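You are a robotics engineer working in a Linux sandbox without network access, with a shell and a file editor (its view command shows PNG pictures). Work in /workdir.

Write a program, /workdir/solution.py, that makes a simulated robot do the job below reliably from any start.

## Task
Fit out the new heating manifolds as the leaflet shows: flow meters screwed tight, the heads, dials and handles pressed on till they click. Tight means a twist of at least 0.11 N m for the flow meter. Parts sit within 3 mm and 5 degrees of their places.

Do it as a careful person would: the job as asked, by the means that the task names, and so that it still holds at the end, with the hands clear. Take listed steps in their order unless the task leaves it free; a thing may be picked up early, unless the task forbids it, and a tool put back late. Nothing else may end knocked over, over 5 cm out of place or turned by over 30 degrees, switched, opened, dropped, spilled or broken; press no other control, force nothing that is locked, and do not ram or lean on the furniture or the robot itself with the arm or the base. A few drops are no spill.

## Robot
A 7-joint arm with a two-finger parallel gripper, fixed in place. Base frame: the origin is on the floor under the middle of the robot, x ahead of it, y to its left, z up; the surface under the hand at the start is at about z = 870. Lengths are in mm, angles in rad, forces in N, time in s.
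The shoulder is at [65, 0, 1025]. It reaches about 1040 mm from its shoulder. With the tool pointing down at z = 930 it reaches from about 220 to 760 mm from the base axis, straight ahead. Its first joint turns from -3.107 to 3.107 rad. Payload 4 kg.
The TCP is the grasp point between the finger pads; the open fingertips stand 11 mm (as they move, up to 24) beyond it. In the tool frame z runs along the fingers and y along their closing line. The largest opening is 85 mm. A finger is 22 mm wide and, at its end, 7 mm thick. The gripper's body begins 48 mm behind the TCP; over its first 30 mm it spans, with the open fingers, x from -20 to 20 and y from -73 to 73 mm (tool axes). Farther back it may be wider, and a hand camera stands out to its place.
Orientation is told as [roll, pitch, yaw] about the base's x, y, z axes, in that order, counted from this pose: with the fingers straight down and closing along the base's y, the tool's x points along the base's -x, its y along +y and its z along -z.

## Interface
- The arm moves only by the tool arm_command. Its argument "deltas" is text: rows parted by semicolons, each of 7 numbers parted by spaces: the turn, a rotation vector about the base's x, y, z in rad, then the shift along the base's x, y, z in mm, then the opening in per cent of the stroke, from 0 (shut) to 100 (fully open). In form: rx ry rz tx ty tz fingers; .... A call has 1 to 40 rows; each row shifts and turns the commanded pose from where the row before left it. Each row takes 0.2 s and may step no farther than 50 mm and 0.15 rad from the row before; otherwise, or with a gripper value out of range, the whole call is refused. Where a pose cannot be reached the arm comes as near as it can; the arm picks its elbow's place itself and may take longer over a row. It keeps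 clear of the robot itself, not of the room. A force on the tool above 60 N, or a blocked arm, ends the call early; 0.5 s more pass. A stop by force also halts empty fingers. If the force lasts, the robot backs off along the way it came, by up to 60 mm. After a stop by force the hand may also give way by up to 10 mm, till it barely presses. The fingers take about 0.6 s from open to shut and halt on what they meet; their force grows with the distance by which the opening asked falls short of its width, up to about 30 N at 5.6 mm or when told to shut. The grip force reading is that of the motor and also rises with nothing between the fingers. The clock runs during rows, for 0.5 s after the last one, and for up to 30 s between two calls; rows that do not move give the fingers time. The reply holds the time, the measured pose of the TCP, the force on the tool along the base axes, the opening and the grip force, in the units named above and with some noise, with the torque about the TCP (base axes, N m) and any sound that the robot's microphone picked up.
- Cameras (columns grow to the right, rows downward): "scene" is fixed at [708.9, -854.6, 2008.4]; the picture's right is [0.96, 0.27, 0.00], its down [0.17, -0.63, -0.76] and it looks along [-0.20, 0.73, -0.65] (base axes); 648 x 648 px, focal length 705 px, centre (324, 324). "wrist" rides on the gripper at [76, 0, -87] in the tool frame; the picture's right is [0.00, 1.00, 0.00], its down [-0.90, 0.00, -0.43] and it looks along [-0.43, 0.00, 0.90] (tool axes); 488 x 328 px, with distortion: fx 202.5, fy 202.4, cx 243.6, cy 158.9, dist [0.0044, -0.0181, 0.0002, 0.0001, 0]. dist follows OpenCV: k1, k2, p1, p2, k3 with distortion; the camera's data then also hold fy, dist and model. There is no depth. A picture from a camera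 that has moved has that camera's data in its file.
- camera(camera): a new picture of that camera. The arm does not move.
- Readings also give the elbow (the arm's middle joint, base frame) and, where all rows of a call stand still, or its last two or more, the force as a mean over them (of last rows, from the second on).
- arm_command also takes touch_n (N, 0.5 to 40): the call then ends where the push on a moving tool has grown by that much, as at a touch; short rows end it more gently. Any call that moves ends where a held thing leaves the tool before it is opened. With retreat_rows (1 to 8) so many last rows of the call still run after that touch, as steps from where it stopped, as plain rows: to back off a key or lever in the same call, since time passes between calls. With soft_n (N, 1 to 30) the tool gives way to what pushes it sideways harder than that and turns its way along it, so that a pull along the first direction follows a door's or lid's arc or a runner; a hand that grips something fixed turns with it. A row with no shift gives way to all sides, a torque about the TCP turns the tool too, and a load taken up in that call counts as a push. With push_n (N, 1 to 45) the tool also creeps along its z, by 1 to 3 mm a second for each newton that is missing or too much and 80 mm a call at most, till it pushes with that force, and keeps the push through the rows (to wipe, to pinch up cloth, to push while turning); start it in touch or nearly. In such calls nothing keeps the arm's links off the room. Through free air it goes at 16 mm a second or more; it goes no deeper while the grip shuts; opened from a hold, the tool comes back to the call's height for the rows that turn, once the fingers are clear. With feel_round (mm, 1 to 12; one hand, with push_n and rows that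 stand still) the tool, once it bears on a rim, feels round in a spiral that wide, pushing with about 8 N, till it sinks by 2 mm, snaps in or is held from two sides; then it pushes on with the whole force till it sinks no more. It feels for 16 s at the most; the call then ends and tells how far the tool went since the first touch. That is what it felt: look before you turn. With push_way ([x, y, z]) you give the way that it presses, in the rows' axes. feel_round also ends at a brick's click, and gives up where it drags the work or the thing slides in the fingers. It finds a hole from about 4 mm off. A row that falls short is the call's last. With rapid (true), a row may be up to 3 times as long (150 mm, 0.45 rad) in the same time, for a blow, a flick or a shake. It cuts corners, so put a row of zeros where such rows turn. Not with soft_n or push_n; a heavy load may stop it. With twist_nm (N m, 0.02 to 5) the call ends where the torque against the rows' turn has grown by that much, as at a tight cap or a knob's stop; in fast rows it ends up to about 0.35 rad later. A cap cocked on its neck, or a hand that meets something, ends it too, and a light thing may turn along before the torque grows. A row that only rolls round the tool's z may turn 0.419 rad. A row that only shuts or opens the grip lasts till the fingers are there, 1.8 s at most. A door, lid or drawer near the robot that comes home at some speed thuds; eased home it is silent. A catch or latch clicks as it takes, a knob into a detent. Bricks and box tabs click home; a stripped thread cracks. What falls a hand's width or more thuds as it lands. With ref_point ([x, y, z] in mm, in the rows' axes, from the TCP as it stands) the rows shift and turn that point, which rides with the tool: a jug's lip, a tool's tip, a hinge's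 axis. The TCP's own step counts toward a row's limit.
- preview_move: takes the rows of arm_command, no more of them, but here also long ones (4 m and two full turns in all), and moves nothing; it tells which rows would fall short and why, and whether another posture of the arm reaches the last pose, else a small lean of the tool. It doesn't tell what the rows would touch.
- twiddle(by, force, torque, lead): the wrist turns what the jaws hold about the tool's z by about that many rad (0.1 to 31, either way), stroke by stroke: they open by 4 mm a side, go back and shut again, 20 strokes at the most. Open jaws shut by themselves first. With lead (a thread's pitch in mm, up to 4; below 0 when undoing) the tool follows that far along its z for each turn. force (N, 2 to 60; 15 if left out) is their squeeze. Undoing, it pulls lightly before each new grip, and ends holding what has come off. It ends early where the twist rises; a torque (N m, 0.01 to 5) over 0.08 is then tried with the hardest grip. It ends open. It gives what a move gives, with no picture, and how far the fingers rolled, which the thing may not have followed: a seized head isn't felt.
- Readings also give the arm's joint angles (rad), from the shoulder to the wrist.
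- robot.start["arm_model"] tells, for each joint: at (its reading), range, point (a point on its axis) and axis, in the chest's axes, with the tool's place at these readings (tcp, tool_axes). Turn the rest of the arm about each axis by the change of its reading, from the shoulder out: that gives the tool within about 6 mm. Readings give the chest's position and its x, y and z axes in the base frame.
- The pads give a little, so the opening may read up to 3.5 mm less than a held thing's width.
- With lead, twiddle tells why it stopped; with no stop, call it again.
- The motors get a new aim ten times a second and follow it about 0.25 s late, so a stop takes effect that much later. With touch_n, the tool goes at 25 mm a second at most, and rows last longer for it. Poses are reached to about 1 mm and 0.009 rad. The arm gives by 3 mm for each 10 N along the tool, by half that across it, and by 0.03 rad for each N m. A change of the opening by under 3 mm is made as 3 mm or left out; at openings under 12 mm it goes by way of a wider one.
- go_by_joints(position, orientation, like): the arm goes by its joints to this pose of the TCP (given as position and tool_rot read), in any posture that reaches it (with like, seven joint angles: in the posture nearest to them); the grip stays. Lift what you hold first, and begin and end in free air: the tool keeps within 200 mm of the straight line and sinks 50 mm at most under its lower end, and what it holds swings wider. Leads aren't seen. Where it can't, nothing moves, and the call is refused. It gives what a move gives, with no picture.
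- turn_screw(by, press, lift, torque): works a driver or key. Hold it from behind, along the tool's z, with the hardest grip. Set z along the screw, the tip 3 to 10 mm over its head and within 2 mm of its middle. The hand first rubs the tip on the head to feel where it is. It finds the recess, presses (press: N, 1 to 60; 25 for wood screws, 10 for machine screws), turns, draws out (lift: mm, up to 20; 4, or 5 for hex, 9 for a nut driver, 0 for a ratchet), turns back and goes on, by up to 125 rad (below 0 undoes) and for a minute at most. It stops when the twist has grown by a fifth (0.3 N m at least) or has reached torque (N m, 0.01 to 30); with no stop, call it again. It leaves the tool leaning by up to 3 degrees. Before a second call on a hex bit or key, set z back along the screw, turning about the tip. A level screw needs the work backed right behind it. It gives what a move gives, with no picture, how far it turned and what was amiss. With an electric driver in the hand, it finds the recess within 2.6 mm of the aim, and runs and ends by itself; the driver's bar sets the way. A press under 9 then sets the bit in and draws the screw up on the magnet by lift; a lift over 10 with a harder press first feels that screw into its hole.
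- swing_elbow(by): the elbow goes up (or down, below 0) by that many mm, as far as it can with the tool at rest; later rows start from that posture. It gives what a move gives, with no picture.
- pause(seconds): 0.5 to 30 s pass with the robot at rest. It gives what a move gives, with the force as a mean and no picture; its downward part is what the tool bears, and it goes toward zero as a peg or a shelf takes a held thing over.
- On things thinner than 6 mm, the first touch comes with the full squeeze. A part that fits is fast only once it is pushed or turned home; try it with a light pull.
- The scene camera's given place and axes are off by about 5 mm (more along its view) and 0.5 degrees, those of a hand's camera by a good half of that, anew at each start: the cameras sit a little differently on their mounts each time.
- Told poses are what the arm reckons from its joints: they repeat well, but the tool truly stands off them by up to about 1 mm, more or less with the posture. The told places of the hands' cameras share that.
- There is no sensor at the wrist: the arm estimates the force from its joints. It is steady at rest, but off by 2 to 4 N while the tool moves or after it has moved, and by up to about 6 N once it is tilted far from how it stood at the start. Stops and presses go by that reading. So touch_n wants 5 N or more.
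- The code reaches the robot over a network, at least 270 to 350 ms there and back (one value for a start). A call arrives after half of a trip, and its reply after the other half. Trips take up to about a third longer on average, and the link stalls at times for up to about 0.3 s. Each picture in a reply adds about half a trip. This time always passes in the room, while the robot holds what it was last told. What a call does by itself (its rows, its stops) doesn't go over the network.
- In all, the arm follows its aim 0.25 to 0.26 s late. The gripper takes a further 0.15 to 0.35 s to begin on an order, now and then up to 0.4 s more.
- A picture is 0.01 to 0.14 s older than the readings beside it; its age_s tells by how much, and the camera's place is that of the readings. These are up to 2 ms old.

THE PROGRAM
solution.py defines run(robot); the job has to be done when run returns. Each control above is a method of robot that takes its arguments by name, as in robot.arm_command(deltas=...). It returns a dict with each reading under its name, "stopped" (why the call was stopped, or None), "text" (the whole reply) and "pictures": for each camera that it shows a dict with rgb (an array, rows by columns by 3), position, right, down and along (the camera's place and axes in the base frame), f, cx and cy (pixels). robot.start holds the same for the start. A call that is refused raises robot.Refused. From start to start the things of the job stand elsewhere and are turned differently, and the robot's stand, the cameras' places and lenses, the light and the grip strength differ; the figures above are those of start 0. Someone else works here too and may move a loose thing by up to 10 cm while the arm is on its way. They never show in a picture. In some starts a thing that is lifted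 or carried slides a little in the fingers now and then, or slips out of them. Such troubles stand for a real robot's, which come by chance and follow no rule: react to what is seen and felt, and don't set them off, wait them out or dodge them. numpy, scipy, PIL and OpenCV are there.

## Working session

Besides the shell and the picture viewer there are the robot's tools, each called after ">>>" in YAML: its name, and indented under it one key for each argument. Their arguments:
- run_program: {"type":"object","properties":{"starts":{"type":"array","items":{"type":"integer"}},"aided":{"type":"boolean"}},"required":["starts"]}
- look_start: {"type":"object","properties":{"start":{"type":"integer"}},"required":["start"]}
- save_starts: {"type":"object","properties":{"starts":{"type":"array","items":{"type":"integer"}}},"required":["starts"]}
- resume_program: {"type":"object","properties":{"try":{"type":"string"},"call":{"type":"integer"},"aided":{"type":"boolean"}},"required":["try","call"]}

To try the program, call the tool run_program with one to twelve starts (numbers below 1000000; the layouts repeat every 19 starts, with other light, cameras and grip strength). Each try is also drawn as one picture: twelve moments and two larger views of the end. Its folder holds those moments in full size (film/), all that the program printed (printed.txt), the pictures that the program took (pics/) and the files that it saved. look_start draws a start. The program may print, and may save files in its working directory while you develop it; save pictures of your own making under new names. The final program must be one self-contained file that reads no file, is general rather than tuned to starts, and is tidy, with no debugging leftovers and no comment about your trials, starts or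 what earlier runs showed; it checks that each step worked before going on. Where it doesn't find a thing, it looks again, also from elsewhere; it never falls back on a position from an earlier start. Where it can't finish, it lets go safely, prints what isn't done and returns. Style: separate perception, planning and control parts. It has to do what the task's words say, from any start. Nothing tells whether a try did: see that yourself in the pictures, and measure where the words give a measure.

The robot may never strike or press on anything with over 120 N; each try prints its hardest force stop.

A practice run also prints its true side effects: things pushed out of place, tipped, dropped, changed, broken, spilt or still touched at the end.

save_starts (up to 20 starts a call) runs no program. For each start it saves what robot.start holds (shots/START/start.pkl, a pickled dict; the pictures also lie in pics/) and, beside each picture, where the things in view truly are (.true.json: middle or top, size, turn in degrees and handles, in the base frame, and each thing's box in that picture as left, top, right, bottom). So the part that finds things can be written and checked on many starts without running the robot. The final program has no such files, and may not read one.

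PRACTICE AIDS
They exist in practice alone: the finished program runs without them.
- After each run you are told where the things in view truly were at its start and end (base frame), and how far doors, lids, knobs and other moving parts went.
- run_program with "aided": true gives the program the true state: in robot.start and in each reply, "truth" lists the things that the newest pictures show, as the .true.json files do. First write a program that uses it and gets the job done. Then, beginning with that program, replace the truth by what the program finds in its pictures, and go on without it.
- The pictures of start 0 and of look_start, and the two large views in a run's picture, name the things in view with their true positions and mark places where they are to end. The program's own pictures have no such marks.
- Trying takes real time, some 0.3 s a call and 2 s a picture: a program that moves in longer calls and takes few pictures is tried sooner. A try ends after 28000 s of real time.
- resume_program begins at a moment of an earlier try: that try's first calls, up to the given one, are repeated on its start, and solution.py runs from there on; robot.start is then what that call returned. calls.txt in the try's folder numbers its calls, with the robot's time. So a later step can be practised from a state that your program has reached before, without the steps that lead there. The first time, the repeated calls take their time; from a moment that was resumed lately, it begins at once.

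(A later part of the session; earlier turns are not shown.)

```bash
cd /workdir/dev; cat src/a_geometry.py src/b_models.py
```

```text
"""Fits out a pair of heating manifolds in the order of their leaflet.

Valve inserts and then heads go on the return bar, flow meters on the flow bar,
and last come the dials and the handles, red for flow and blue for return.
A part that does not lie ready for a grip from above is first stood up on the
bench or in the drilled block. Lengths are in mm, angles in rad, forces in N.

Parts of the program: geometry, models, perception, planning, control, the job.
"""
import itertools
from contextlib import suppress
from dataclasses import dataclass, field, replace
from functools import cached_property, lru_cache

import cv2
import numpy as np
from scipy import ndimage
from scipy.linalg import block_diag
from scipy.optimize import least_squares
from scipy.spatial.transform import Rotation

# =============================================================================
# Geometry
# =============================================================================

X, Y, Z = np.eye(3)


def norm(v):
    return np.linalg.norm(v, axis=-1)


def unit(v):
    return v / np.maximum(norm(v), 1e-9)[..., None]


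def wrap(angle):
    return (angle + np.pi) % (2 * np.pi) - np.pi


def circle(count):
    return np.arange(count) * 2 * np.pi / count


def heading(angle):
    """Level unit vectors at these angles from the x axis."""
    return np.stack([np.cos(angle), np.sin(angle), np.zeros_like(angle)], -1)


def pose(position=(0, 0, 0), rotation=np.eye(3)):
    """A 4 x 4 pose, or a stack of them."""
    position = np.asarray(position, float)
    shape = np.broadcast_shapes(position.shape[:-1], rotation.shape[:-2])
    result = np.zeros(shape + (4, 4))
    result[..., :3, :3], result[..., :3, 3], result[..., 3, 3] = rotation, position, 1
    return result


def rotation_by(vector):
    vector = np.asarray(vector, float)
    return Rotation.from_rotvec(vector.reshape(-1, 3)).as_matrix().reshape(vector.shape + (3,))


def turn(axis, angle):
    """The pose that turns about an axis through the origin."""
    return pose(rotation=rotation_by(np.multiply.outer(angle, axis)))


def frame(z_axis, x_hint):
    """The rotation with this z axis and its x axis nearest to the hint."""
    z_axis = unit(np.asarray(z_axis, float))
    y_axis = unit(np.cross(z_axis, x_hint))
    return np.stack(np.broadcast_arrays(np.cross(y_axis, z_axis), y_axis, z_axis), -1)


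def inverse(T):
    back = np.swapaxes(T[..., :3, :3], -1, -2)
    return pose(-(back @ T[..., :3, 3:])[..., 0], back)


def apply(T, points):
    """Points (n x 3, or a single one) moved by a pose or by each pose of a stack."""
    points = np.asarray(points, float)
    if points.ndim == 1:
        return T[..., :3, :3] @ points + T[..., :3, 3]
    return points @ np.swapaxes(T[..., :3, :3], -1, -2) + T[..., None, :3, 3]


def shifted(T, offset):
    return pose(T[..., :3, 3] + offset, T[..., :3, :3])


def nudged(T, step, pivot=(0, 0, 0)):
    """A pose shifted by step[:3] and turned by step[3:] about its own point `pivot`."""
    rotation = rotation_by(step[..., 3:]) @ T[..., :3, :3]
    return pose(apply(T, pivot) + step[..., :3] - rotation @ np.asarray(pivot, float), rotation)


def turn_between(a, b):
    """The rotation vector, in base axes, that takes pose a to pose b."""
    change = b[..., :3, :3] @ np.swapaxes(a[..., :3, :3], -1, -2)
    return Rotation.from_matrix(change.reshape(-1, 3, 3)).as_rotvec().reshape(change.shape[:-1])


def yaw_of(T):
    return np.arctan2(T[1, 0], T[0, 0])


def angle_between(a, b):
    return np.arccos(np.clip(np.sum(unit(a) * unit(b), -1), -1, 1))


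@dataclass(frozen=True, eq=False)
class Solid:
    """A box, or a cylinder along its own z axis. The bevels round off its lower and upper edges."""
    pose: np.ndarray
    half: np.ndarray
    round: bool = False
    colour: str = ''
    bevels: tuple = (0, 0)

    def moved(self, T):
        return Solid(T @ self.pose, self.half, self.round, self.colour, self.bevels)

    def rounded(self, *bevels):
        return replace(self, bevels=bevels)

    @cached_property
    def bounds(self):
        """The lowest and the highest corner of an upright box round the solid."""
        return self.pose[:3, 3] + np.outer((-1, 1), np.abs(self.pose[:3, :3]) @ self.half)

    def local(self, points):
        return (points - self.pose[:3, 3]) @ self.pose[:3, :3]

    def distance(self, points):
        """Signed distance of points from the surface."""
        p = np.abs(self.local(points))
        if self.round:
            gaps = [np.hypot(p[..., 0], p[..., 1]) - self.half[0], p[..., 2] - self.half[2]]
        else:
            gaps = [p[..., i] - self.half[i] for i in range(3)]
        outside = np.sqrt(sum(np.maximum(gap, 0) ** 2 for gap in gaps))
        return outside + np.minimum(np.maximum.reduce(gaps), 0)

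    def entry(self, eye, rays):
        """How far along each unit ray from the eye the solid begins; infinite for a miss."""
        start, rays = self.local(eye), rays @ self.pose[:3, :3] + 1e-9
        low, high = (-self.half - start) / rays, (self.half - start) / rays
        enter, leave = np.minimum(low, high), np.maximum(low, high)
        if self.round:
            spread = rays[..., 0] ** 2 + rays[..., 1] ** 2
            middle = -(rays[..., :2] @ start[:2]) / spread
            square = middle ** 2 - (start[:2] @ start[:2] - self.half[0] ** 2) / spread
            chord = np.sqrt(np.maximum(square, 0))
            enter[..., 0] = enter[..., 1] = middle - chord
            leave[..., 0] = leave[..., 1] = middle + chord
        enter = np.maximum(np.maximum(enter[..., 0], enter[..., 1]), enter[..., 2])
        leave = np.minimum(np.minimum(leave[..., 0], leave[..., 1]), leave[..., 2])
        return np.where((enter < leave) & (enter > 0), enter, np.inf)

    def edges(self, eye, spacing=2.0):
        """Points on the lines that may show as edges from the eye.

        Also returns their tangents, and how the bevels seem to shift them.
        """
        def line(middle, axis):
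            length = self.half @ axis
            count = max(1, int(2 * length / spacing))
            steps = (np.arange(count) + 0.5) / count * 2 - 1
            return middle + np.outer(steps * length, axis), np.tile(axis, (count, 1))

        if self.round:
            radius, (x, y, _) = self.half[0], self.local(eye)
            angles = circle(max(8, int(2 * np.pi * radius / spacing)))
            lines = [(heading(angles) * radius + Z * end * self.half[2], heading(angles + np.pi / 2))
                     for end in (-1, 1)]
            graze = np.arccos(radius / max(np.hypot(x, y), radius))
            lines += [line(heading(np.arctan2(y, x) + side * graze) * radius, Z) for side in (-1, 1)]
        else:
            lines = [line((a * u + b * v) * self.half, axis)
                     for u, v, axis in ((X, Y, Z), (Y, Z, X), (Z, X, Y))
                     for a, b in itertools.product((-1, 1), repeat=2)]
        points, tangents = map(np.vstack, zip(*lines))
        corners = np.sign(points) * (1 - np.abs(tangents))
        if self.round:
            corners[:, :2] = unit(points[:, :2])
        across = unit(np.cross(tangents, points - self.local(eye)))
        jut = np.sum(corners * across, 1)
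        insets = np.where(points[:, 2] > 0, *self.bevels[::-1]) * (np.clip(jut, -1, 1) - jut)
        axes = self.pose[:3, :3].T
        return apply(self.pose, points), tangents @ axes, insets[:, None] * across @ axes

    def patches(self, spacing):
        """Middles of small patches that tile the surface, with their normals times their areas."""
        def cells(half):
            count = max(1, round(2 * half / spacing))
            return ((np.arange(count) + 0.5) / count * 2 - 1) * half

        tiles = []
        if self.round:
            radius, length = self.half[0], self.half[2]
            ring = heading(circle(max(8, round(2 * np.pi * radius / spacing))))
            area = 4 * np.pi * radius * length / len(ring) / len(cells(length))
            tiles += [(ring * radius + Z * z, ring * area) for z in cells(length)]
            radii = cells(radius / 2) + radius / 2
            for r, end in itertools.product(radii, (-Z, Z)):
                ring = heading(circle(max(4, round(2 * np.pi * r / spacing))))
                area = 2 * np.pi * r * radius / len(radii) / len(ring)
                tiles.append((ring * r + end * length, ring * 0 + end * area))
        else:
            for (u, v, w), end in itertools.product(((X, Y, Z), (Y, Z, X), (Z, X, Y)), (-1, 1)):
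                face = np.array([a * u + b * v for a in cells(self.half @ u) for b in cells(self.half @ v)])
                area = 4 * (self.half @ u) * (self.half @ v) / len(face)
                tiles.append((face + end * w * self.half, face * 0 + end * w * area))
        points, normals = map(np.vstack, zip(*tiles))
        return apply(self.pose, points), normals @ self.pose[:3, :3].T

    def outline(self):
        """Points whose convex hull is the solid."""
        if self.round:
            rim = heading(circle(24)) * self.half[0]
            points = np.vstack([rim - Z * self.half[2], rim + Z * self.half[2]])
        else:
            points = np.array(list(itertools.product((-1, 1), repeat=3))) * self.half
        return apply(self.pose, points)

    def skin(self, spacing):
        """Points all over the surface, edges included."""
        def steps(half):
            return np.linspace(-half, half, int(np.ceil(2 * half / spacing)) + 1)

        if self.round:
            radius, length = self.half[0], self.half[2]
            rim = heading(circle(max(8, int(2 * np.pi * radius / spacing)))) * radius
            disc = np.array([[x, y, 0] for x in steps(radius) for y in steps(radius)] + [[0, 0, 0]])
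            disc = disc[norm(disc) < radius - 1]
            points = np.vstack([rim + Z * z for z in steps(length)]
                               + [disc + Z * length, disc - Z * length])
        else:
            points = np.array(list(itertools.product(*map(steps, self.half))))
            points = points[np.isclose(np.abs(points), self.half).any(1)]
        return apply(self.pose, points)


def box(x, y, z, colour=''):
    """A box between the limits given for each axis."""
    limits = np.array([x, y, z], float)
    return Solid(pose(limits.mean(1)), np.abs(limits[:, 1] - limits[:, 0]) / 2, False, colour)


def rod(start, end, diameter, colour=''):
    start, end = np.array(start, float), np.array(end, float)
    axes = frame(end - start, Y if abs(unit(end - start)[0]) > 0.9 else X)
    half = np.array([diameter, diameter, norm(end - start)]) / 2
    return Solid(pose((start + end) / 2, axes), half, True, colour)


def post(diameter, bottom, top, colour='', at=(0, 0)):
    return rod((*at, bottom), (*at, top), diameter, colour)


def moved(solids, T):
    return [solid.moved(T) for solid in solids]


def clearance(solids, points, reach=60.0):
    """Distance of each point from the nearest solid, up to `reach`."""
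    flat = points.reshape(-1, 3)
    result = np.full(len(flat), reach)
    if len(flat) and solids:
        x, y, z = columns = flat.T.copy()
        lows, highs = np.stack([solid.bounds for solid in solids], 1) + [[[-reach]], [[reach]]]
        for i in np.flatnonzero(np.all((lows < columns.max(1)) & (highs > columns.min(1)), 1)):
            low, high = lows[i], highs[i]
            near = np.flatnonzero((z < high[2]) & (x > low[0]) & (x < high[0]) & (y > low[1]) & (y < high[1]))
            if len(near):
                result[near] = np.minimum(result[near], solids[i].distance(flat[near]))
    return result.reshape(points.shape[:-1])


def cast(solids, eye, rays):
    """The distance to, and the number of, the first solid along each ray (-1 for none)."""
    entries = np.array([np.full(rays.shape[:-1], np.inf)] + [s.entry(eye, rays) for s in solids])
    return entries.min(0), entries.argmin(0) - 1


def hidden(solids, eye, points, slack=0.5):
    """Which points cannot be seen from the eye."""
    sight = np.linspace(points.mean(0), eye, 24)
    slop = norm(points - sight[0]).max() + norm(sight[1] - sight[0])
    solids = [solid for solid in solids if solid.distance(sight).min() < slop]
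    return cast(solids, eye, unit(points - eye))[0] < norm(points - eye) - slack


# =============================================================================
# Models
# =============================================================================

# --- The manifolds. Their frame lies on the bench midway between the dial
# --- pockets; x points from the flow bar to the return bar, y to the ball valves.

BAR = 42.0
FLOW_PORTS = [np.array([-BAR, -58.0 - 50 * i, 76.0]) for i in range(4)]
RETURN_PORTS = [np.array([BAR, -83.0 - 50 * i, 74.0]) for i in range(4)]
POCKETS = {'red': np.array([-BAR, 0.0, 76.0]), 'blue': np.array([BAR, 0.0, 76.0])}
SPINDLES = {'red': np.array([-BAR, 65.0, 76.0]), 'blue': np.array([BAR, 65.0, 76.0])}
PLATE = box((-87.5, 78.5), (-307, 107), (0, 12), 'dark')
BRACKETS = [box((-72, 72), span, (12, 22), 'steel') for span in ((-42, -17), (-270, -245))]


def manifold_solids():
    solids = [PLATE, *BRACKETS]
    for x in (-BAR, BAR):
        solids += [box((x - 16, x + 16), (-271, 26), (22, 54), 'steel'),
                   rod((x, -285, 38), (x, -271, 38), 31, 'brass'),
                   rod((x, 26, 38), (x, 41, 38), 35, 'brass'),
                   rod((x, 41, 38), (x, 89, 38), 28, 'brass'),
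                   rod((x, 89, 38), (x, 103, 38), 35, 'brass'),
                   post(18, 54, 76, 'brass', (x, 0)),
                   post(20, 50, 66, 'brass', (x, 65)),
                   box((x - 3, x + 3), (60, 70), (66, 76), 'steel')]
    for x, y, top in FLOW_PORTS + RETURN_PORTS:
        solids += [post(28, 54, top, 'brass', (x, y)),
                   rod((x - 41, y, 38), (x - 25, y, 38), 21, 'brass'),
                   rod((x - 25, y, 38), (x - 16, y, 38), 26, 'brass')]
    return solids + [post(34, 54, 62, 'steel', port[:2]) for port in RETURN_PORTS]


MANIFOLD = manifold_solids()

# --- The drilled block. Its frame lies on the bench under the first row of holes.

BLOCK = box((-84, 84), (-22, 160), (0, 26), 'wood')
HOLES = ([(np.array([x, y, 26.0]), 16.6) for y in (0, 60) for x in (-69, -23, 23, 69)]
         + [(np.array([x, 130, 26.0]), 8.6) for x in (-45, 45)])

# --- The bench. Its frame lies on the front edge, with x across the top.

BENCH_LEVEL = 870.0
BENCH_TOP = box((0, 900), (-2000, 2000), (-60, 0), 'wood')
BENCH_DEPTH = 376.0     # as far as the knobs of the drawers at its back
DRAWERS = box((BENCH_DEPTH + 33, 900), (-2000, 2000), (0, 900), 'any')


def knobs(span, rows=((15, 43), (97, 260))):
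    """What the drawers' knobs may take up along this span of the bench."""
    return [box((BENCH_DEPTH, BENCH_DEPTH + 35), span, heights, 'any') for heights in rows]


# --- The parts. A part's z runs up from the end that goes on the manifold.


@dataclass(frozen=True, eq=False)
class Waist:
    """A stretch of a part that the pads can take between them."""
    width: float
    low: float
    high: float
    across: tuple = (1, 0, 0)
    flat: float = 0.0       # the breadth of its faces; none where it is round
    cost: float = 0.0


@dataclass(frozen=True, eq=False)
class Kind:
    name: str
    solids: list
    signs: tuple            # the colours by which it is spotted
    middle: float           # the height of the middle of what shows most
    tilts: tuple            # the angles, in degrees, at which it can rest, the usual one first
    waists: tuple           # the first one is taken for fitting
    tips: float             # the height of the fingertips in that grip
    slant: float = 0.0      # how far that grip may slant
    shoulder: float = 0.0   # the length of the shank, if it has one
    proud: float = 0.0      # how far over its seat it rests before it is made fast
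    rim: float = 14.0       # how far over its seat it is held up if it misses the way in

    @cached_property
    def pivot(self):
        return Z * self.middle

    @cached_property
    def length(self):
        return self.hull[:, 2].max()

    @cached_property
    def lying(self):
        """The tilt at which it lies on its side."""
        return next(tilt for tilt in self.tilts if 60 < tilt < 120)

    @cached_property
    def shank(self):
        """The diameter of the shank; infinite if it has none."""
        return 2 * self.solids[0].half[0] if self.shoulder else np.inf

    @cached_property
    def round(self):
        return self.solids[0].round

    @cached_property
    def hull(self):
        return np.vstack([solid.outline()[::2 if solid.round else 1] for solid in self.solids])

    @cached_property
    def skin(self):
        return np.vstack([solid.skin(5.0) for solid in self.solids])

    @cached_property
    def patches(self):
        """Middles, normals times areas, and colour numbers of patches of the painted surface."""
        tiles = []
        for solid in self.solids:
            points, normals = solid.patches(6.0)
            bare = clearance(self.solids, points + 0.05 * unit(normals)) > 0
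            if solid.colour in PAINTS:
                tiles.append((points[bare], normals[bare], [PAINTS.index(solid.colour)] * bare.sum()))
        points, normals, paints = map(np.concatenate, zip(*tiles))
        return points, normals, paints.astype(int)


PAINTS = ('red', 'blue', 'white', 'brass')

INSERT = Kind('valve insert',
              [post(15.5, 0, 14.5, 'brass').rounded(1.2, 0), post(22, 14.5, 30.7, 'brass').rounded(1, 1.6),
               post(4, 30.7, 36, 'steel')],
              signs=('brass',), middle=20, tilts=(0, 79), waists=(Waist(22, 15, 30),),
              tips=17.5, slant=0.55, shoulder=14.5)
HEAD = Kind('valve head',
            [post(40.2, 0, 6.2, 'white').rounded(1.8, 0), post(40.2, 6.2, 10.7, 'blue'),
             post(40.2, 10.7, 50.2, 'white').rounded(0, 5.5), post(15.7, 50.2, 53, 'blue'),
             post(30, -0.1, 1, 'dark')],
            signs=('white',), middle=25, tilts=(90, 0, 180, 170), waists=(Waist(40, 1, 47),), tips=20,
            proud=4.5, rim=20)
METER = Kind('flow meter',
             [post(15, 0, 13, 'brass').rounded(2, 0), post(27, 13, 31.6, 'red').rounded(0.5, 2.7),
              post(17.3, 31.6, 66, 'white').rounded(0, 3.1)],
             signs=('red',), middle=24, tilts=(98.5, 0, 180),
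             waists=(Waist(27, 13, 31), Waist(17, 33, 63, cost=0.8)),
             tips=22, shoulder=13, proud=4.4, rim=10.5)
DIALS = {colour: Kind(f'{colour} dial',
                      [post(7.3, 0, 16.2, 'brass'), post(40, 16.2, 32, colour).rounded(0.5, 2.6),
                       post(34.8, 32, 32.3, 'white')],
                      signs=(colour, 'white'), middle=24, tilts=(0, 46, 90, 180),
                      waists=(Waist(40, 16, 32), Waist(7.5, 0, 15, cost=2.0)),
                      tips=19, shoulder=16, proud=4.8, rim=13)
         for colour in ('blue', 'red')}
HANDLES = {colour: Kind(f'{colour} handle',
                        [box((-11, 11), (-8, 8), (0, 16), colour).rounded(1.8, 1.8),
                         box((-27, 27), (-3.2, 3.2), (11.8, 28), colour).rounded(3.2, 3.2)],
                        signs=(colour,), middle=16, tilts=(90, 0, 180),
                        waists=(Waist(16, 0, 16, (0, 1, 0), flat=20), Waist(54, 12, 28, flat=6),
                                Waist(22, 0, 11, flat=14)),
                        tips=4, proud=5, rim=10)
           for colour in ('blue', 'red')}
STOCK = {INSERT: 4, HEAD: 4, METER: 4, **dict.fromkeys([*DIALS.values(), *HANDLES.values()], 1)}


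@dataclass(eq=False)
class Part:
    kind: Kind
    pose: np.ndarray
    merit: float = 0.0
    fitted: bool = False
    setbacks: int = 0
    tried: list = field(default_factory=list)       # poses of the tool in which it has been gone for
    history: list = field(default_factory=list)     # poses from which it has been taken

    @property
    def solids(self):
        return moved(self.kind.solids, self.pose)

    @property
    def middle(self):
        return apply(self.pose, self.kind.pivot)

    @property
    def tilt(self):
        return angle_between(self.pose[:3, 2], Z)

    @property
    def doubtful(self):
        """Whether it may be no more than a stain or a shadow."""
        return self.merit < 0.62 and not self.history

    def near(self, other):
        return (self.kind is other.kind and norm(self.middle - other.middle) < 5
                and angle_between(self.pose[:3, 2], other.pose[:3, 2]) < 0.3)


@dataclass(eq=False)
class Seat:
    """A place on the manifolds. `base` is the seat that has to be filled before it."""
    kind: Kind
    pose: np.ndarray
    base: 'Seat' = None
    part: Part = None
    visited: bool = False

    @property
    def vacant(self):
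        return self.part is None and (self.base is None or self.base.part is not None)

    @property
    def perch(self):
        return shifted(self.pose, Z * self.kind.proud)


def seats_on(manifold):
    """All seats, in the order of the leaflet."""
    inserts = [Seat(INSERT, manifold @ pose(port - Z * INSERT.shoulder)) for port in RETURN_PORTS]
    heads = [Seat(HEAD, manifold @ pose(port - Z * 6), base) for port, base in zip(RETURN_PORTS, inserts)]
    meters = [Seat(METER, manifold @ pose(port - Z * 12)) for port in FLOW_PORTS]
    dials = [Seat(kind, manifold @ pose(POCKETS[colour] - Z * kind.shoulder))
             for colour, kind in DIALS.items()]
    handles = [Seat(kind, manifold @ pose(SPINDLES[colour] - Z * 10) @ turn(Z, np.pi / 2))
               for colour, kind in HANDLES.items()]
    return inserts + heads + meters + dials + handles


# --- The mast on the robot's stand, in the base frame.

MAST = post(90, 740, 1600, at=(-65, 170))
MAST_HEAD = np.array([-30.0, 185, 1500])

# --- The hand, in the tool frame.

STROKE = 85.0
PAD_WIDTH, PAD_LENGTH = 22.0, 37.5
CAMERA_MOUNT = pose((76, 0, -87), frame((-0.43, 0, 0.903), Y))


def fingertip(opening):
    """How far the fingertips stand beyond the TCP at this opening."""
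    return np.sqrt(57.5 ** 2 - (opening / 2 - 5.7) ** 2) - 33.0


def link(a, b, width, depth):
    """A bar of the finger linkage between two joints given as (y, z)."""
    a, b = np.array([0, *a], float), np.array([0, *b], float)
    half = np.array([depth, width, norm(b - a) + 0.7 * width]) / 2
    return Solid(pose((a + b) / 2, frame(b - a, X)), half)


def finger_solids(opening):
    """Pads first, then what carries them."""
    face, tip = opening / 2, fingertip(opening)
    knuckle = (62.0, -70 - 0.22 * opening)
    pad = [box((-11, 11), (face, face + 7.5), (tip - PAD_LENGTH, tip)),
           box((-7.5, 7.5), (face + 7.5, face + 13), (tip - PAD_LENGTH, tip - 6))]
    linkage = [box((-14, 14), (face + 1, face + 15), (tip - 51, tip - PAD_LENGTH)),
               link((face + 8, tip - 46), (face + 25.7, tip - 52), 13, 28),
               link((face + 25.7, tip - 51), knuckle, 14, 28),
               link((13, -77.5), (face + 7.5, tip - 45), 12, 39)]
    other = turn(Z, np.pi)
    return pad + moved(pad, other), linkage + moved(linkage, other)


HAND_BODY = [box((-16, 16), (-19, 19), (-70, -50)),
             box((-20, 20), (-62, 62), (-100, -66)),
             post(77, -250, -103),
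             box((-57, -33), (-18, 18), (-123, -85)),
             Solid(CAMERA_MOUNT @ pose((0, 0, -12)), np.array([16.0, 14, 13])),
             link((0, 0), (0, 38), 12, 10).moved(pose((34, 0, -124), frame((0.91, 0, 0.42), Y))),
             box((30, 79), (-52, 52), (-177, -146))]


def hand_solids(opening):
    pads, linkage = finger_solids(opening)
    return pads + linkage + HAND_BODY


@lru_cache(maxsize=None)
def hand_points(opening, coarse=False):
    """Points on the hand at an opening in whole mm, and the berth that each should be given."""
    spacings = (14, 30, 35) if coarse else (4, 7.5, 16)
    groups = [np.vstack([solid.skin(spacing) for solid in solids])
              for solids, spacing in zip((*finger_solids(opening), HAND_BODY), spacings)]
    return np.vstack(groups), np.repeat((0.0, 1.0, 6.0), [len(group) for group in groups])
```

```bash
cd /workdir/dev; cat src/g_motion.py src/j_arm.py
```

```text
# =============================================================================
# Planning: postures, routes and points of view
# =============================================================================

class Kinematics:
    """The arm's geometry, as told at the start."""

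    SWIVELS = np.array([0, 0.2, -0.2, 0.45, -0.45, 0.75, -0.75])

    def __init__(self, start):
        model = start['arm_model']
        chest = pose(start['chest position'], np.array(start['chest axes']).T)
        self.at = np.array(model['at'])
        self.points = apply(chest, model['point'])
        self.axes = unit(np.array(model['axis']) @ chest[:3, :3].T)
        tool_axes = Rotation.from_matrix(np.array(model['tool_axes']).T).as_matrix()
        self.tool = chest @ pose(model['tcp'], tool_axes)
        self.low, self.high = np.array(model['range']).T + [[0.07], [-0.07]]
        self.low[3], self.low[5] = 0.2, 0.2
        self.high[0] = 1.95     # the mast is in the way beyond
        self.shoulder = np.array([*self.points[0, :2], self.points[1, 2]])
        chain = np.vstack([self.points[[1, 3, 5]], self.tool[:3, 3]])
        self.upper, self.fore, self.hand = norm(np.diff(chain, axis=0))
        self.body = [post(130, 600, self.shoulder[2] + 70, at=self.shoulder[:2]), MAST]
        self.barred = []        # places of the elbow that the robot has lately refused

    def forward(self, joints):
        """The tool's pose, and a point on each joint's axis with that axis."""
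        T = np.eye(4)
        points, axes = [], []
        for i, (point, axis) in enumerate(zip(self.points, self.axes)):
            spin = rotation_by(np.multiply.outer(joints[..., i] - self.at[i], axis))
            T = T @ pose(point - spin @ point, spin)
            points.append(apply(T, point))
            axes.append(T[..., :3, :3] @ axis)
        return T @ self.tool, np.stack(points, -2), np.stack(axes, -2)

    def guesses(self, tools):
        """Nearly right postures for each pose, one for each swivel of the elbow."""
        tools = tools[..., None, :, :]
        reach = tools[..., :3, 3] - self.hand * tools[..., :3, 2] - self.shoulder
        length, along = norm(reach)[..., None], unit(reach)
        above = unit(Z - along * along[..., 2:])
        cosine = np.clip((self.upper ** 2 + length ** 2 - self.fore ** 2)
                         / (2 * self.upper * length), -1, 1)
        swivel = self.SWIVELS[:, None]
        upper = cosine * along + np.sqrt(1 - cosine ** 2) * (
            np.cos(swivel) * above + np.sin(swivel) * np.cross(along, above))
        sign = np.where(np.sum(upper[..., :2] * along[..., :2], -1) < 0, -1, 1)
        q1 = np.arctan2(sign * upper[..., 1], sign * upper[..., 0])
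        q2 = sign * np.arccos(np.clip(upper[..., 2], -1, 1))
        axes = (turn(Z, q1) @ turn(Y, q2))[..., :3, :3]
        fore = np.einsum('...ji,...j->...i', axes, unit(reach - self.upper * upper))
        q3, q4 = -np.arctan2(fore[..., 1], fore[..., 0]), np.arccos(np.clip(fore[..., 2], -1, 1))
        axes = axes @ (turn(Z, -q3) @ turn(Y, q4))[..., :3, :3]
        rest = np.swapaxes(axes, -1, -2) @ tools[..., :3, :3] * (-1, -1, 1)
        return np.stack([q1, q2, q3, q4, -np.arctan2(rest[..., 1, 2], rest[..., 0, 2]),
                         np.arccos(np.clip(rest[..., 2, 2], -1, 1)),
                         -np.arctan2(rest[..., 2, 1], -rest[..., 2, 0])], -1)

    def upper_arm(self, joints):
        lean = joints[..., 1:2]
        return self.upper * (heading(joints[..., 0]) * np.sin(lean) + Z * np.cos(lean))

    def bar(self, joints):
        """Keeps the elbow away, for a while, from where it is in this posture."""
        self.barred = self.barred[-2:] + [self.upper_arm(joints)]

    def elbow_room(self, joints):
        """Clearance of the upper arm from the mast, and of the elbow from where it is barred."""
        arm = self.upper_arm(joints)
        return np.min([norm(arm - barred) - 25 for barred in self.barred]
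                      + [norm(self.shoulder + arm - MAST_HEAD) - 170]
                      + [MAST.distance(self.shoulder + share * arm) - 55 for share in (0.6, 0.8, 1)], 0)

    def strain(self, joints):
        """How awkward a posture is; infinite beyond the limits."""
        room = np.minimum(joints - self.low, self.high - joints)
        room = np.concatenate([room, self.elbow_room(joints)[..., None] / 100], -1)
        cost = np.sum(np.maximum(0.3 - room, 0), -1) * 3
        cost = cost + 0.6 * np.abs(joints[..., 2]) + 0.15 * np.abs(joints[..., 4])
        return np.where((room.min(-1) < 0) | (np.abs(joints[..., 2]) > 1.5), np.inf, cost)

    def ease(self, tools):
        """The least strain with which each pose is reached."""
        return self.strain(self.guesses(tools)).min(-1)

    def solve(self, tools, joints):
        """Exact postures near the given ones; not a number where there is none."""
        joints = joints.copy()
        weights = np.array([1, 1, 0.3, 1, 1, 1, 1])
        for _ in range(12):
            now, points, axes = self.forward(joints)
            error = np.concatenate([(tools - now)[..., :3, 3] / 300, turn_between(now, tools)], -1)
            if np.abs(error).max() < 2e-4:
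                break
            swings = np.cross(axes, now[..., None, :3, 3] - points) / 300
            jacobian = np.concatenate([swings, axes], -1) * weights[:, None]
            square = np.swapaxes(jacobian, -1, -2) @ jacobian + 2e-4 * np.eye(6)
            step = (jacobian @ np.linalg.solve(square, error[..., None]))[..., 0] * weights
            joints += np.clip(step, -0.3, 0.3)
        return np.where(np.abs(error).max(-1, keepdims=True) < 1e-3, joints, np.nan)

    def follow(self, tools, near=None):
        """Postures with one swivel for a short run of poses, or None."""
        options = self.guesses(tools)
        cost = self.strain(options).max(0) + 2 * np.abs(np.diff(options, axis=0)).sum(0).max(-1)
        if near is not None:
            cost = cost + 0.1 * np.abs(options[0] - near).max(-1)
        for choice in np.argsort(cost)[:3]:
            if np.isfinite(cost[choice]):
                joints = self.solve(tools, options[:, choice])
                if np.all(np.isfinite(self.strain(joints))) \
                        and np.abs(joints - joints[0]).max() < 1.5:
                    return joints
        return None

    def limbs(self, joints):
        """Centres of balls of about 55 mm radius that cover the arm."""
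        tool, points, _ = self.forward(joints)
        elbow, wrist = points[..., 3, :], points[..., 5, :]
        runs = [np.linspace(points[..., 1, :], elbow, 6)[2:], np.linspace(elbow, wrist, 7)[1:],
                [apply(tool, (0, 0, -260))]]
        return np.moveaxis(np.concatenate(runs), 0, -2)


class Router:
    """Finds ways through the free air above the work."""

    MARGIN = 18.0

    def __init__(self, kinematics, site):
        self.kinematics, self.site = kinematics, site
        self.random = np.random.default_rng(0)

    def room(self, joints, points):
        """Clearance of the arm, and of these points that ride with the tool."""
        tool = self.kinematics.forward(joints)[0]
        limbs = clearance(self.site.furniture() + [MAST], self.kinematics.limbs(joints), 120.0) - 55
        return np.min([self.headroom(tool, points), limbs.min(-1),
                       self.kinematics.elbow_room(joints) + self.MARGIN], 0)

    def headroom(self, tools, points):
        solids = self.site.skyline() + self.kinematics.body
        return clearance(solids, apply(tools, points), 30.0).min(-1)

    def aloft(self, tool, points):
        """The pose above this one, and out from between the knobs, from which the arm may swing."""
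        bench = self.site.bench
        deep = max(apply(inverse(bench) @ tool, points)[:, 0].max() + 6 - BENCH_DEPTH, 0)
        tools = shifted(tool, np.outer(np.arange(0, 200, 10), Z) - deep * bench[:3, 0])
        roofs = [solid for solid in self.site.skyline() if solid.half[2] < 200]
        clear = clearance(roofs, apply(tools, points), 30.0).min(-1) > self.MARGIN + 2
        return tools[clear.argmax()] if clear.any() else tools[-1]

    def route(self, start, goal, points):
        """Postures between which the joints may turn evenly; none if no way is found."""
        ends = self.room(np.array([start, goal]), points)

        def free(a, b):
            path = np.linspace(a, b, int(np.abs(b - a).max() / 0.05) + 2)
            slack = np.minimum(ends[0] - 3 + 60 * np.abs(path - start).max(1),
                               ends[1] - 3 + 60 * np.abs(path - goal).max(1))
            return np.all(self.room(path, points) >= np.minimum(self.MARGIN, slack))

        def grow(tree, via, choices):
            for branch in tree[:1] + sorted(tree[1:], key=lambda branch: norm(branch[-1] - via))[:choices]:
                if free(branch[-1], via):
                    tree.append(branch + [via])
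                    return tree[-1]
            return None

        if free(start, goal):
            return [goal]
        heads, tails = [[start]], [[goal]]
        for choices, spread in ((0, 1), (3, 1), (3, 2), (3, 2), (3, 3)):
            for via in self.vias(start, goal, spread, points):
                head, tail = grow(heads, via, choices), grow(tails, via, choices)
                if head and tail:
                    return head[1:] + tail[-2::-1]
        return []

    def vias(self, start, goal, spread, points, count=240):
        """Free postures drawn from round the straight way, the least roundabout first."""
        spreads = np.outer(np.linspace(0.1, spread, count), (0.3, 0.6, 0.3, 0.7, 0.8, 0.7, 1))
        vias = start + np.outer(self.random.uniform(0, 1, count), goal - start)
        vias += spreads * self.random.normal(size=(count, 7))
        vias = np.clip(vias, self.kinematics.low, self.kinematics.high)
        vias = vias[self.room(vias, points) > self.MARGIN + 5]
        places = self.kinematics.forward(np.vstack([start, goal, vias]))[0][:, :3, 3]
        cost = norm(vias - start) + norm(vias - goal)
        cost += (norm(places[2:] - places[0]) + norm(places[2:] - places[1])) / 150
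        cost += np.maximum(-apply(inverse(self.site.bench), places[2:])[:, 0], 0) / 30
        return vias[np.argsort(cost)[:60]]

    def outlooks(self, target, distance, joints, points, side=Z, upward=None, blockers=()):
        """Postures from which the hand's camera sees the target, the best first.

        `side` is where the camera had best stand as seen from the target, and
        `upward` the way in which the top of the picture had best point.
        """
        sides = np.vstack([Z] + [Z * np.cos(lean) + heading(circle(12)) * np.sin(lean)
                                 for lean in (0.22, 0.45, 0.7, 0.95)])
        around = target + np.vstack([heading(circle(6)) * 12, Z * 5])
        shut = np.array([hidden(blockers, target + distance * s, around).mean() for s in sides])
        cameras, costs = [], []
        for further, aim in itertools.product((1, 1.25, 1.6), (0, 0.25, 0.5, -0.3)):
            base = pose(target + sides * distance * further, frame(-sides, X + 0.01 * Y))
            cameras.append(base[:, None] @ turn(Z, circle(16)) @ turn(X, -aim))
            cost = 2.5 * angle_between(sides, side) + 6 * shut + 3 * (further - 1)
            costs.append(np.repeat(cost + 0.5 * abs(aim - 0.15), 16))
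        cameras, cost = np.reshape(cameras, (-1, 4, 4)), np.concatenate(costs)
        if upward is not None:
            cost += angle_between(-cameras[:, :3, 1], upward)
        tools = cameras @ inverse(CAMERA_MOUNT)
        options = self.kinematics.guesses(tools)
        efforts = 0.5 * self.kinematics.strain(options) + 0.25 * np.abs(options - joints).max(-1)
        cost += efforts.min(1)
        order = np.argsort(cost)[:np.isfinite(cost).sum()]
        for batch in np.array_split(order, len(order) // 40 + 1):
            batch = batch[self.headroom(tools[batch], points) > self.MARGIN]
            for index in batch:
                posture = self.kinematics.solve(tools[index], options[index, efforts[index].argmin()])
                if np.isfinite(self.kinematics.strain(posture) + posture.sum()) \
                        and self.room(posture, points) > self.MARGIN:
                    yield posture


# =============================================================================
# Control: the arm
# =============================================================================

class Trouble(Exception):
    """A step did not work out; the job may go on in another way."""


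class Refusal(Trouble):
    """The robot did not take an order."""


class Slip(Trouble):
    """The held part has left the fingers."""


class Miss(Trouble):
    """The held part did not go on its seat."""


FINGERS_DOWN = np.diag([-1.0, 1.0, -1.0])


class Arm:
    """The robot's controls, with its latest readings."""

    def __init__(self, robot):
        self.robot = robot
        self.reading = robot.start
        self.asked = STROKE
        self.correction = np.eye(4)
        self.holding = False
        self.sounds = ''

    @property
    def tool(self):
        axes = Rotation.from_euler('xyz', self.reading['tool_rot']).as_matrix() @ FINGERS_DOWN
        return pose(self.reading['position'], axes)

    @property
    def joints(self):
        return np.array(self.reading['joint angles'], float)

    @property
    def opening(self):
        return float(np.clip(self.reading['grip_width'], 0, STROKE))

    @property
    def force(self):
        return np.array(self.reading['ft_force'], float)

    @property
    def clicked(self):
        """Whether a catch has been heard to take, and not to let go again."""
        return max(self.sounds.rfind('snap'), self.sounds.rfind('click')) > self.sounds.rfind('pop')

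    @property
    def stopped(self):
        return self.reading['stopped'] or ''

    def send(self, control, **arguments):
        try:
            self.reading = getattr(self.robot, control)(**arguments)
        except self.robot.Refused as refusal:
            raise Refusal(f'{control} was refused: {refusal}') from refusal
        self.sounds += str(self.reading.get('heard') or '')
        if self.holding and ('left the tool' in self.stopped or self.opening < 3):
            self.holding = False
            raise Slip('the part slipped out of the fingers')

    def rows(self, steps, **options):
        """Runs rows of (turn, shift) with the opening last asked."""
        text = ';'.join(' '.join(f'{value:.5f}' for value in (*step, self.asked / STROKE * 100))
                        for step in steps)
        self.send('arm_command', deltas=text, **options)

    def glide(self, *goals, step=30.0, **options):
        """Takes the tool in straight lines through these poses, by at most `step` for each row."""
        changes = [np.r_[turn_between(a, b), (b - a)[:3, 3]] for a, b in zip((self.tool, *goals), goals)]
        counts = np.array([max(norm(change[:3]) / 0.1, norm(change[3:]) / step, 1) for change in changes])
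        counts = np.ceil(counts * min(1, (40 - len(goals)) / counts.sum())).astype(int)
        self.rows([change / count for change, count in zip(changes, counts) for _ in range(count)],
                  **options)

    def shift(self, offset, **options):
        self.glide(shifted(self.tool, offset), **options)

    def hold(self, count, **options):
        self.rows([np.zeros(6)] * count, **options)

    def set_opening(self, opening):
        self.asked = float(np.clip(opening, 0, STROKE))
        self.hold(2)

    def swing(self, tool, joints):
        """Takes the arm by its joints to a posture, in which the tool has this pose."""
        angles = Rotation.from_matrix(tool[:3, :3] @ FINGERS_DOWN).as_euler('xyz')
        self.send('go_by_joints', position=tool[:3, 3].tolist(), orientation=angles.tolist(),
                  like=joints.tolist())

    def look(self):
        picture = self.robot.camera(camera='wrist')['pictures']['wrist']
        return View(picture, self.tool, self.opening, self.correction)

    def look_from_afar(self):
        return View(self.robot.camera(camera='scene')['pictures']['scene'])


class Pilot:
    """Takes the arm through free air."""

    def __init__(self, arm, router):
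        self.arm, self.router, self.kinematics = arm, router, router.kinematics
        self.cargo = None

    @property
    def points(self):
        """What rides with the tool."""
        return hand_points(round(self.arm.asked), True)[0] if self.cargo is None else self.cargo

    def rise(self):
        goal = self.router.aloft(self.arm.tool, self.points)
        if norm((goal - self.arm.tool)[:3, 3]) > 1:
            self.arm.glide(goal)

    def travel(self, posture):
        """Takes the arm to a posture. Where the robot refuses a way, it tries another in shorter strides."""
        for stride in (1.1, 0.6, 0.35):
            self.rise()
            route = self.router.route(self.arm.joints, posture, self.points)
            if not route:
                raise Trouble('no way through the air')
            with suppress(Refusal):
                for goal in route:
                    self.swing(goal, stride)
                return
        self.kinematics.bar(posture)
        raise Trouble('every way through the air was refused')

    def swing(self, goal, stride):
        start = self.arm.joints
        count = int(np.abs(goal - start).max() / stride) + 1
        for joints in np.linspace(start, goal, count + 1)[1:]:
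            self.arm.swing(self.kinematics.forward(joints)[0], joints)
            if self.arm.stopped:
                raise Trouble(f'the arm was stopped: {self.arm.stopped}')

    def approach(self, posture, path, opening=None):
        """Goes to the head of a path, and along it to the pose close by its end."""
        if opening is not None:
            self.arm.set_opening(opening)
        self.travel(posture)
        self.arm.glide(path[0], path[1])
        if self.arm.stopped or norm((self.arm.tool - path[1])[:3, 3]) > 6:
            raise Trouble('the hand did not get there')

    def view(self, target, distance, side=Z, upward=None, blockers=()):
        """Takes a picture of a point, or returns None if there is no place to take it from."""
        self.rise()
        postures = self.router.outlooks(target, distance, self.arm.joints, self.points, side, upward, blockers)
        for posture in itertools.islice(postures, 0, 20, 4):
            try:
                self.travel(posture)
                return self.arm.look()
            except Trouble:
                continue
        return None
```

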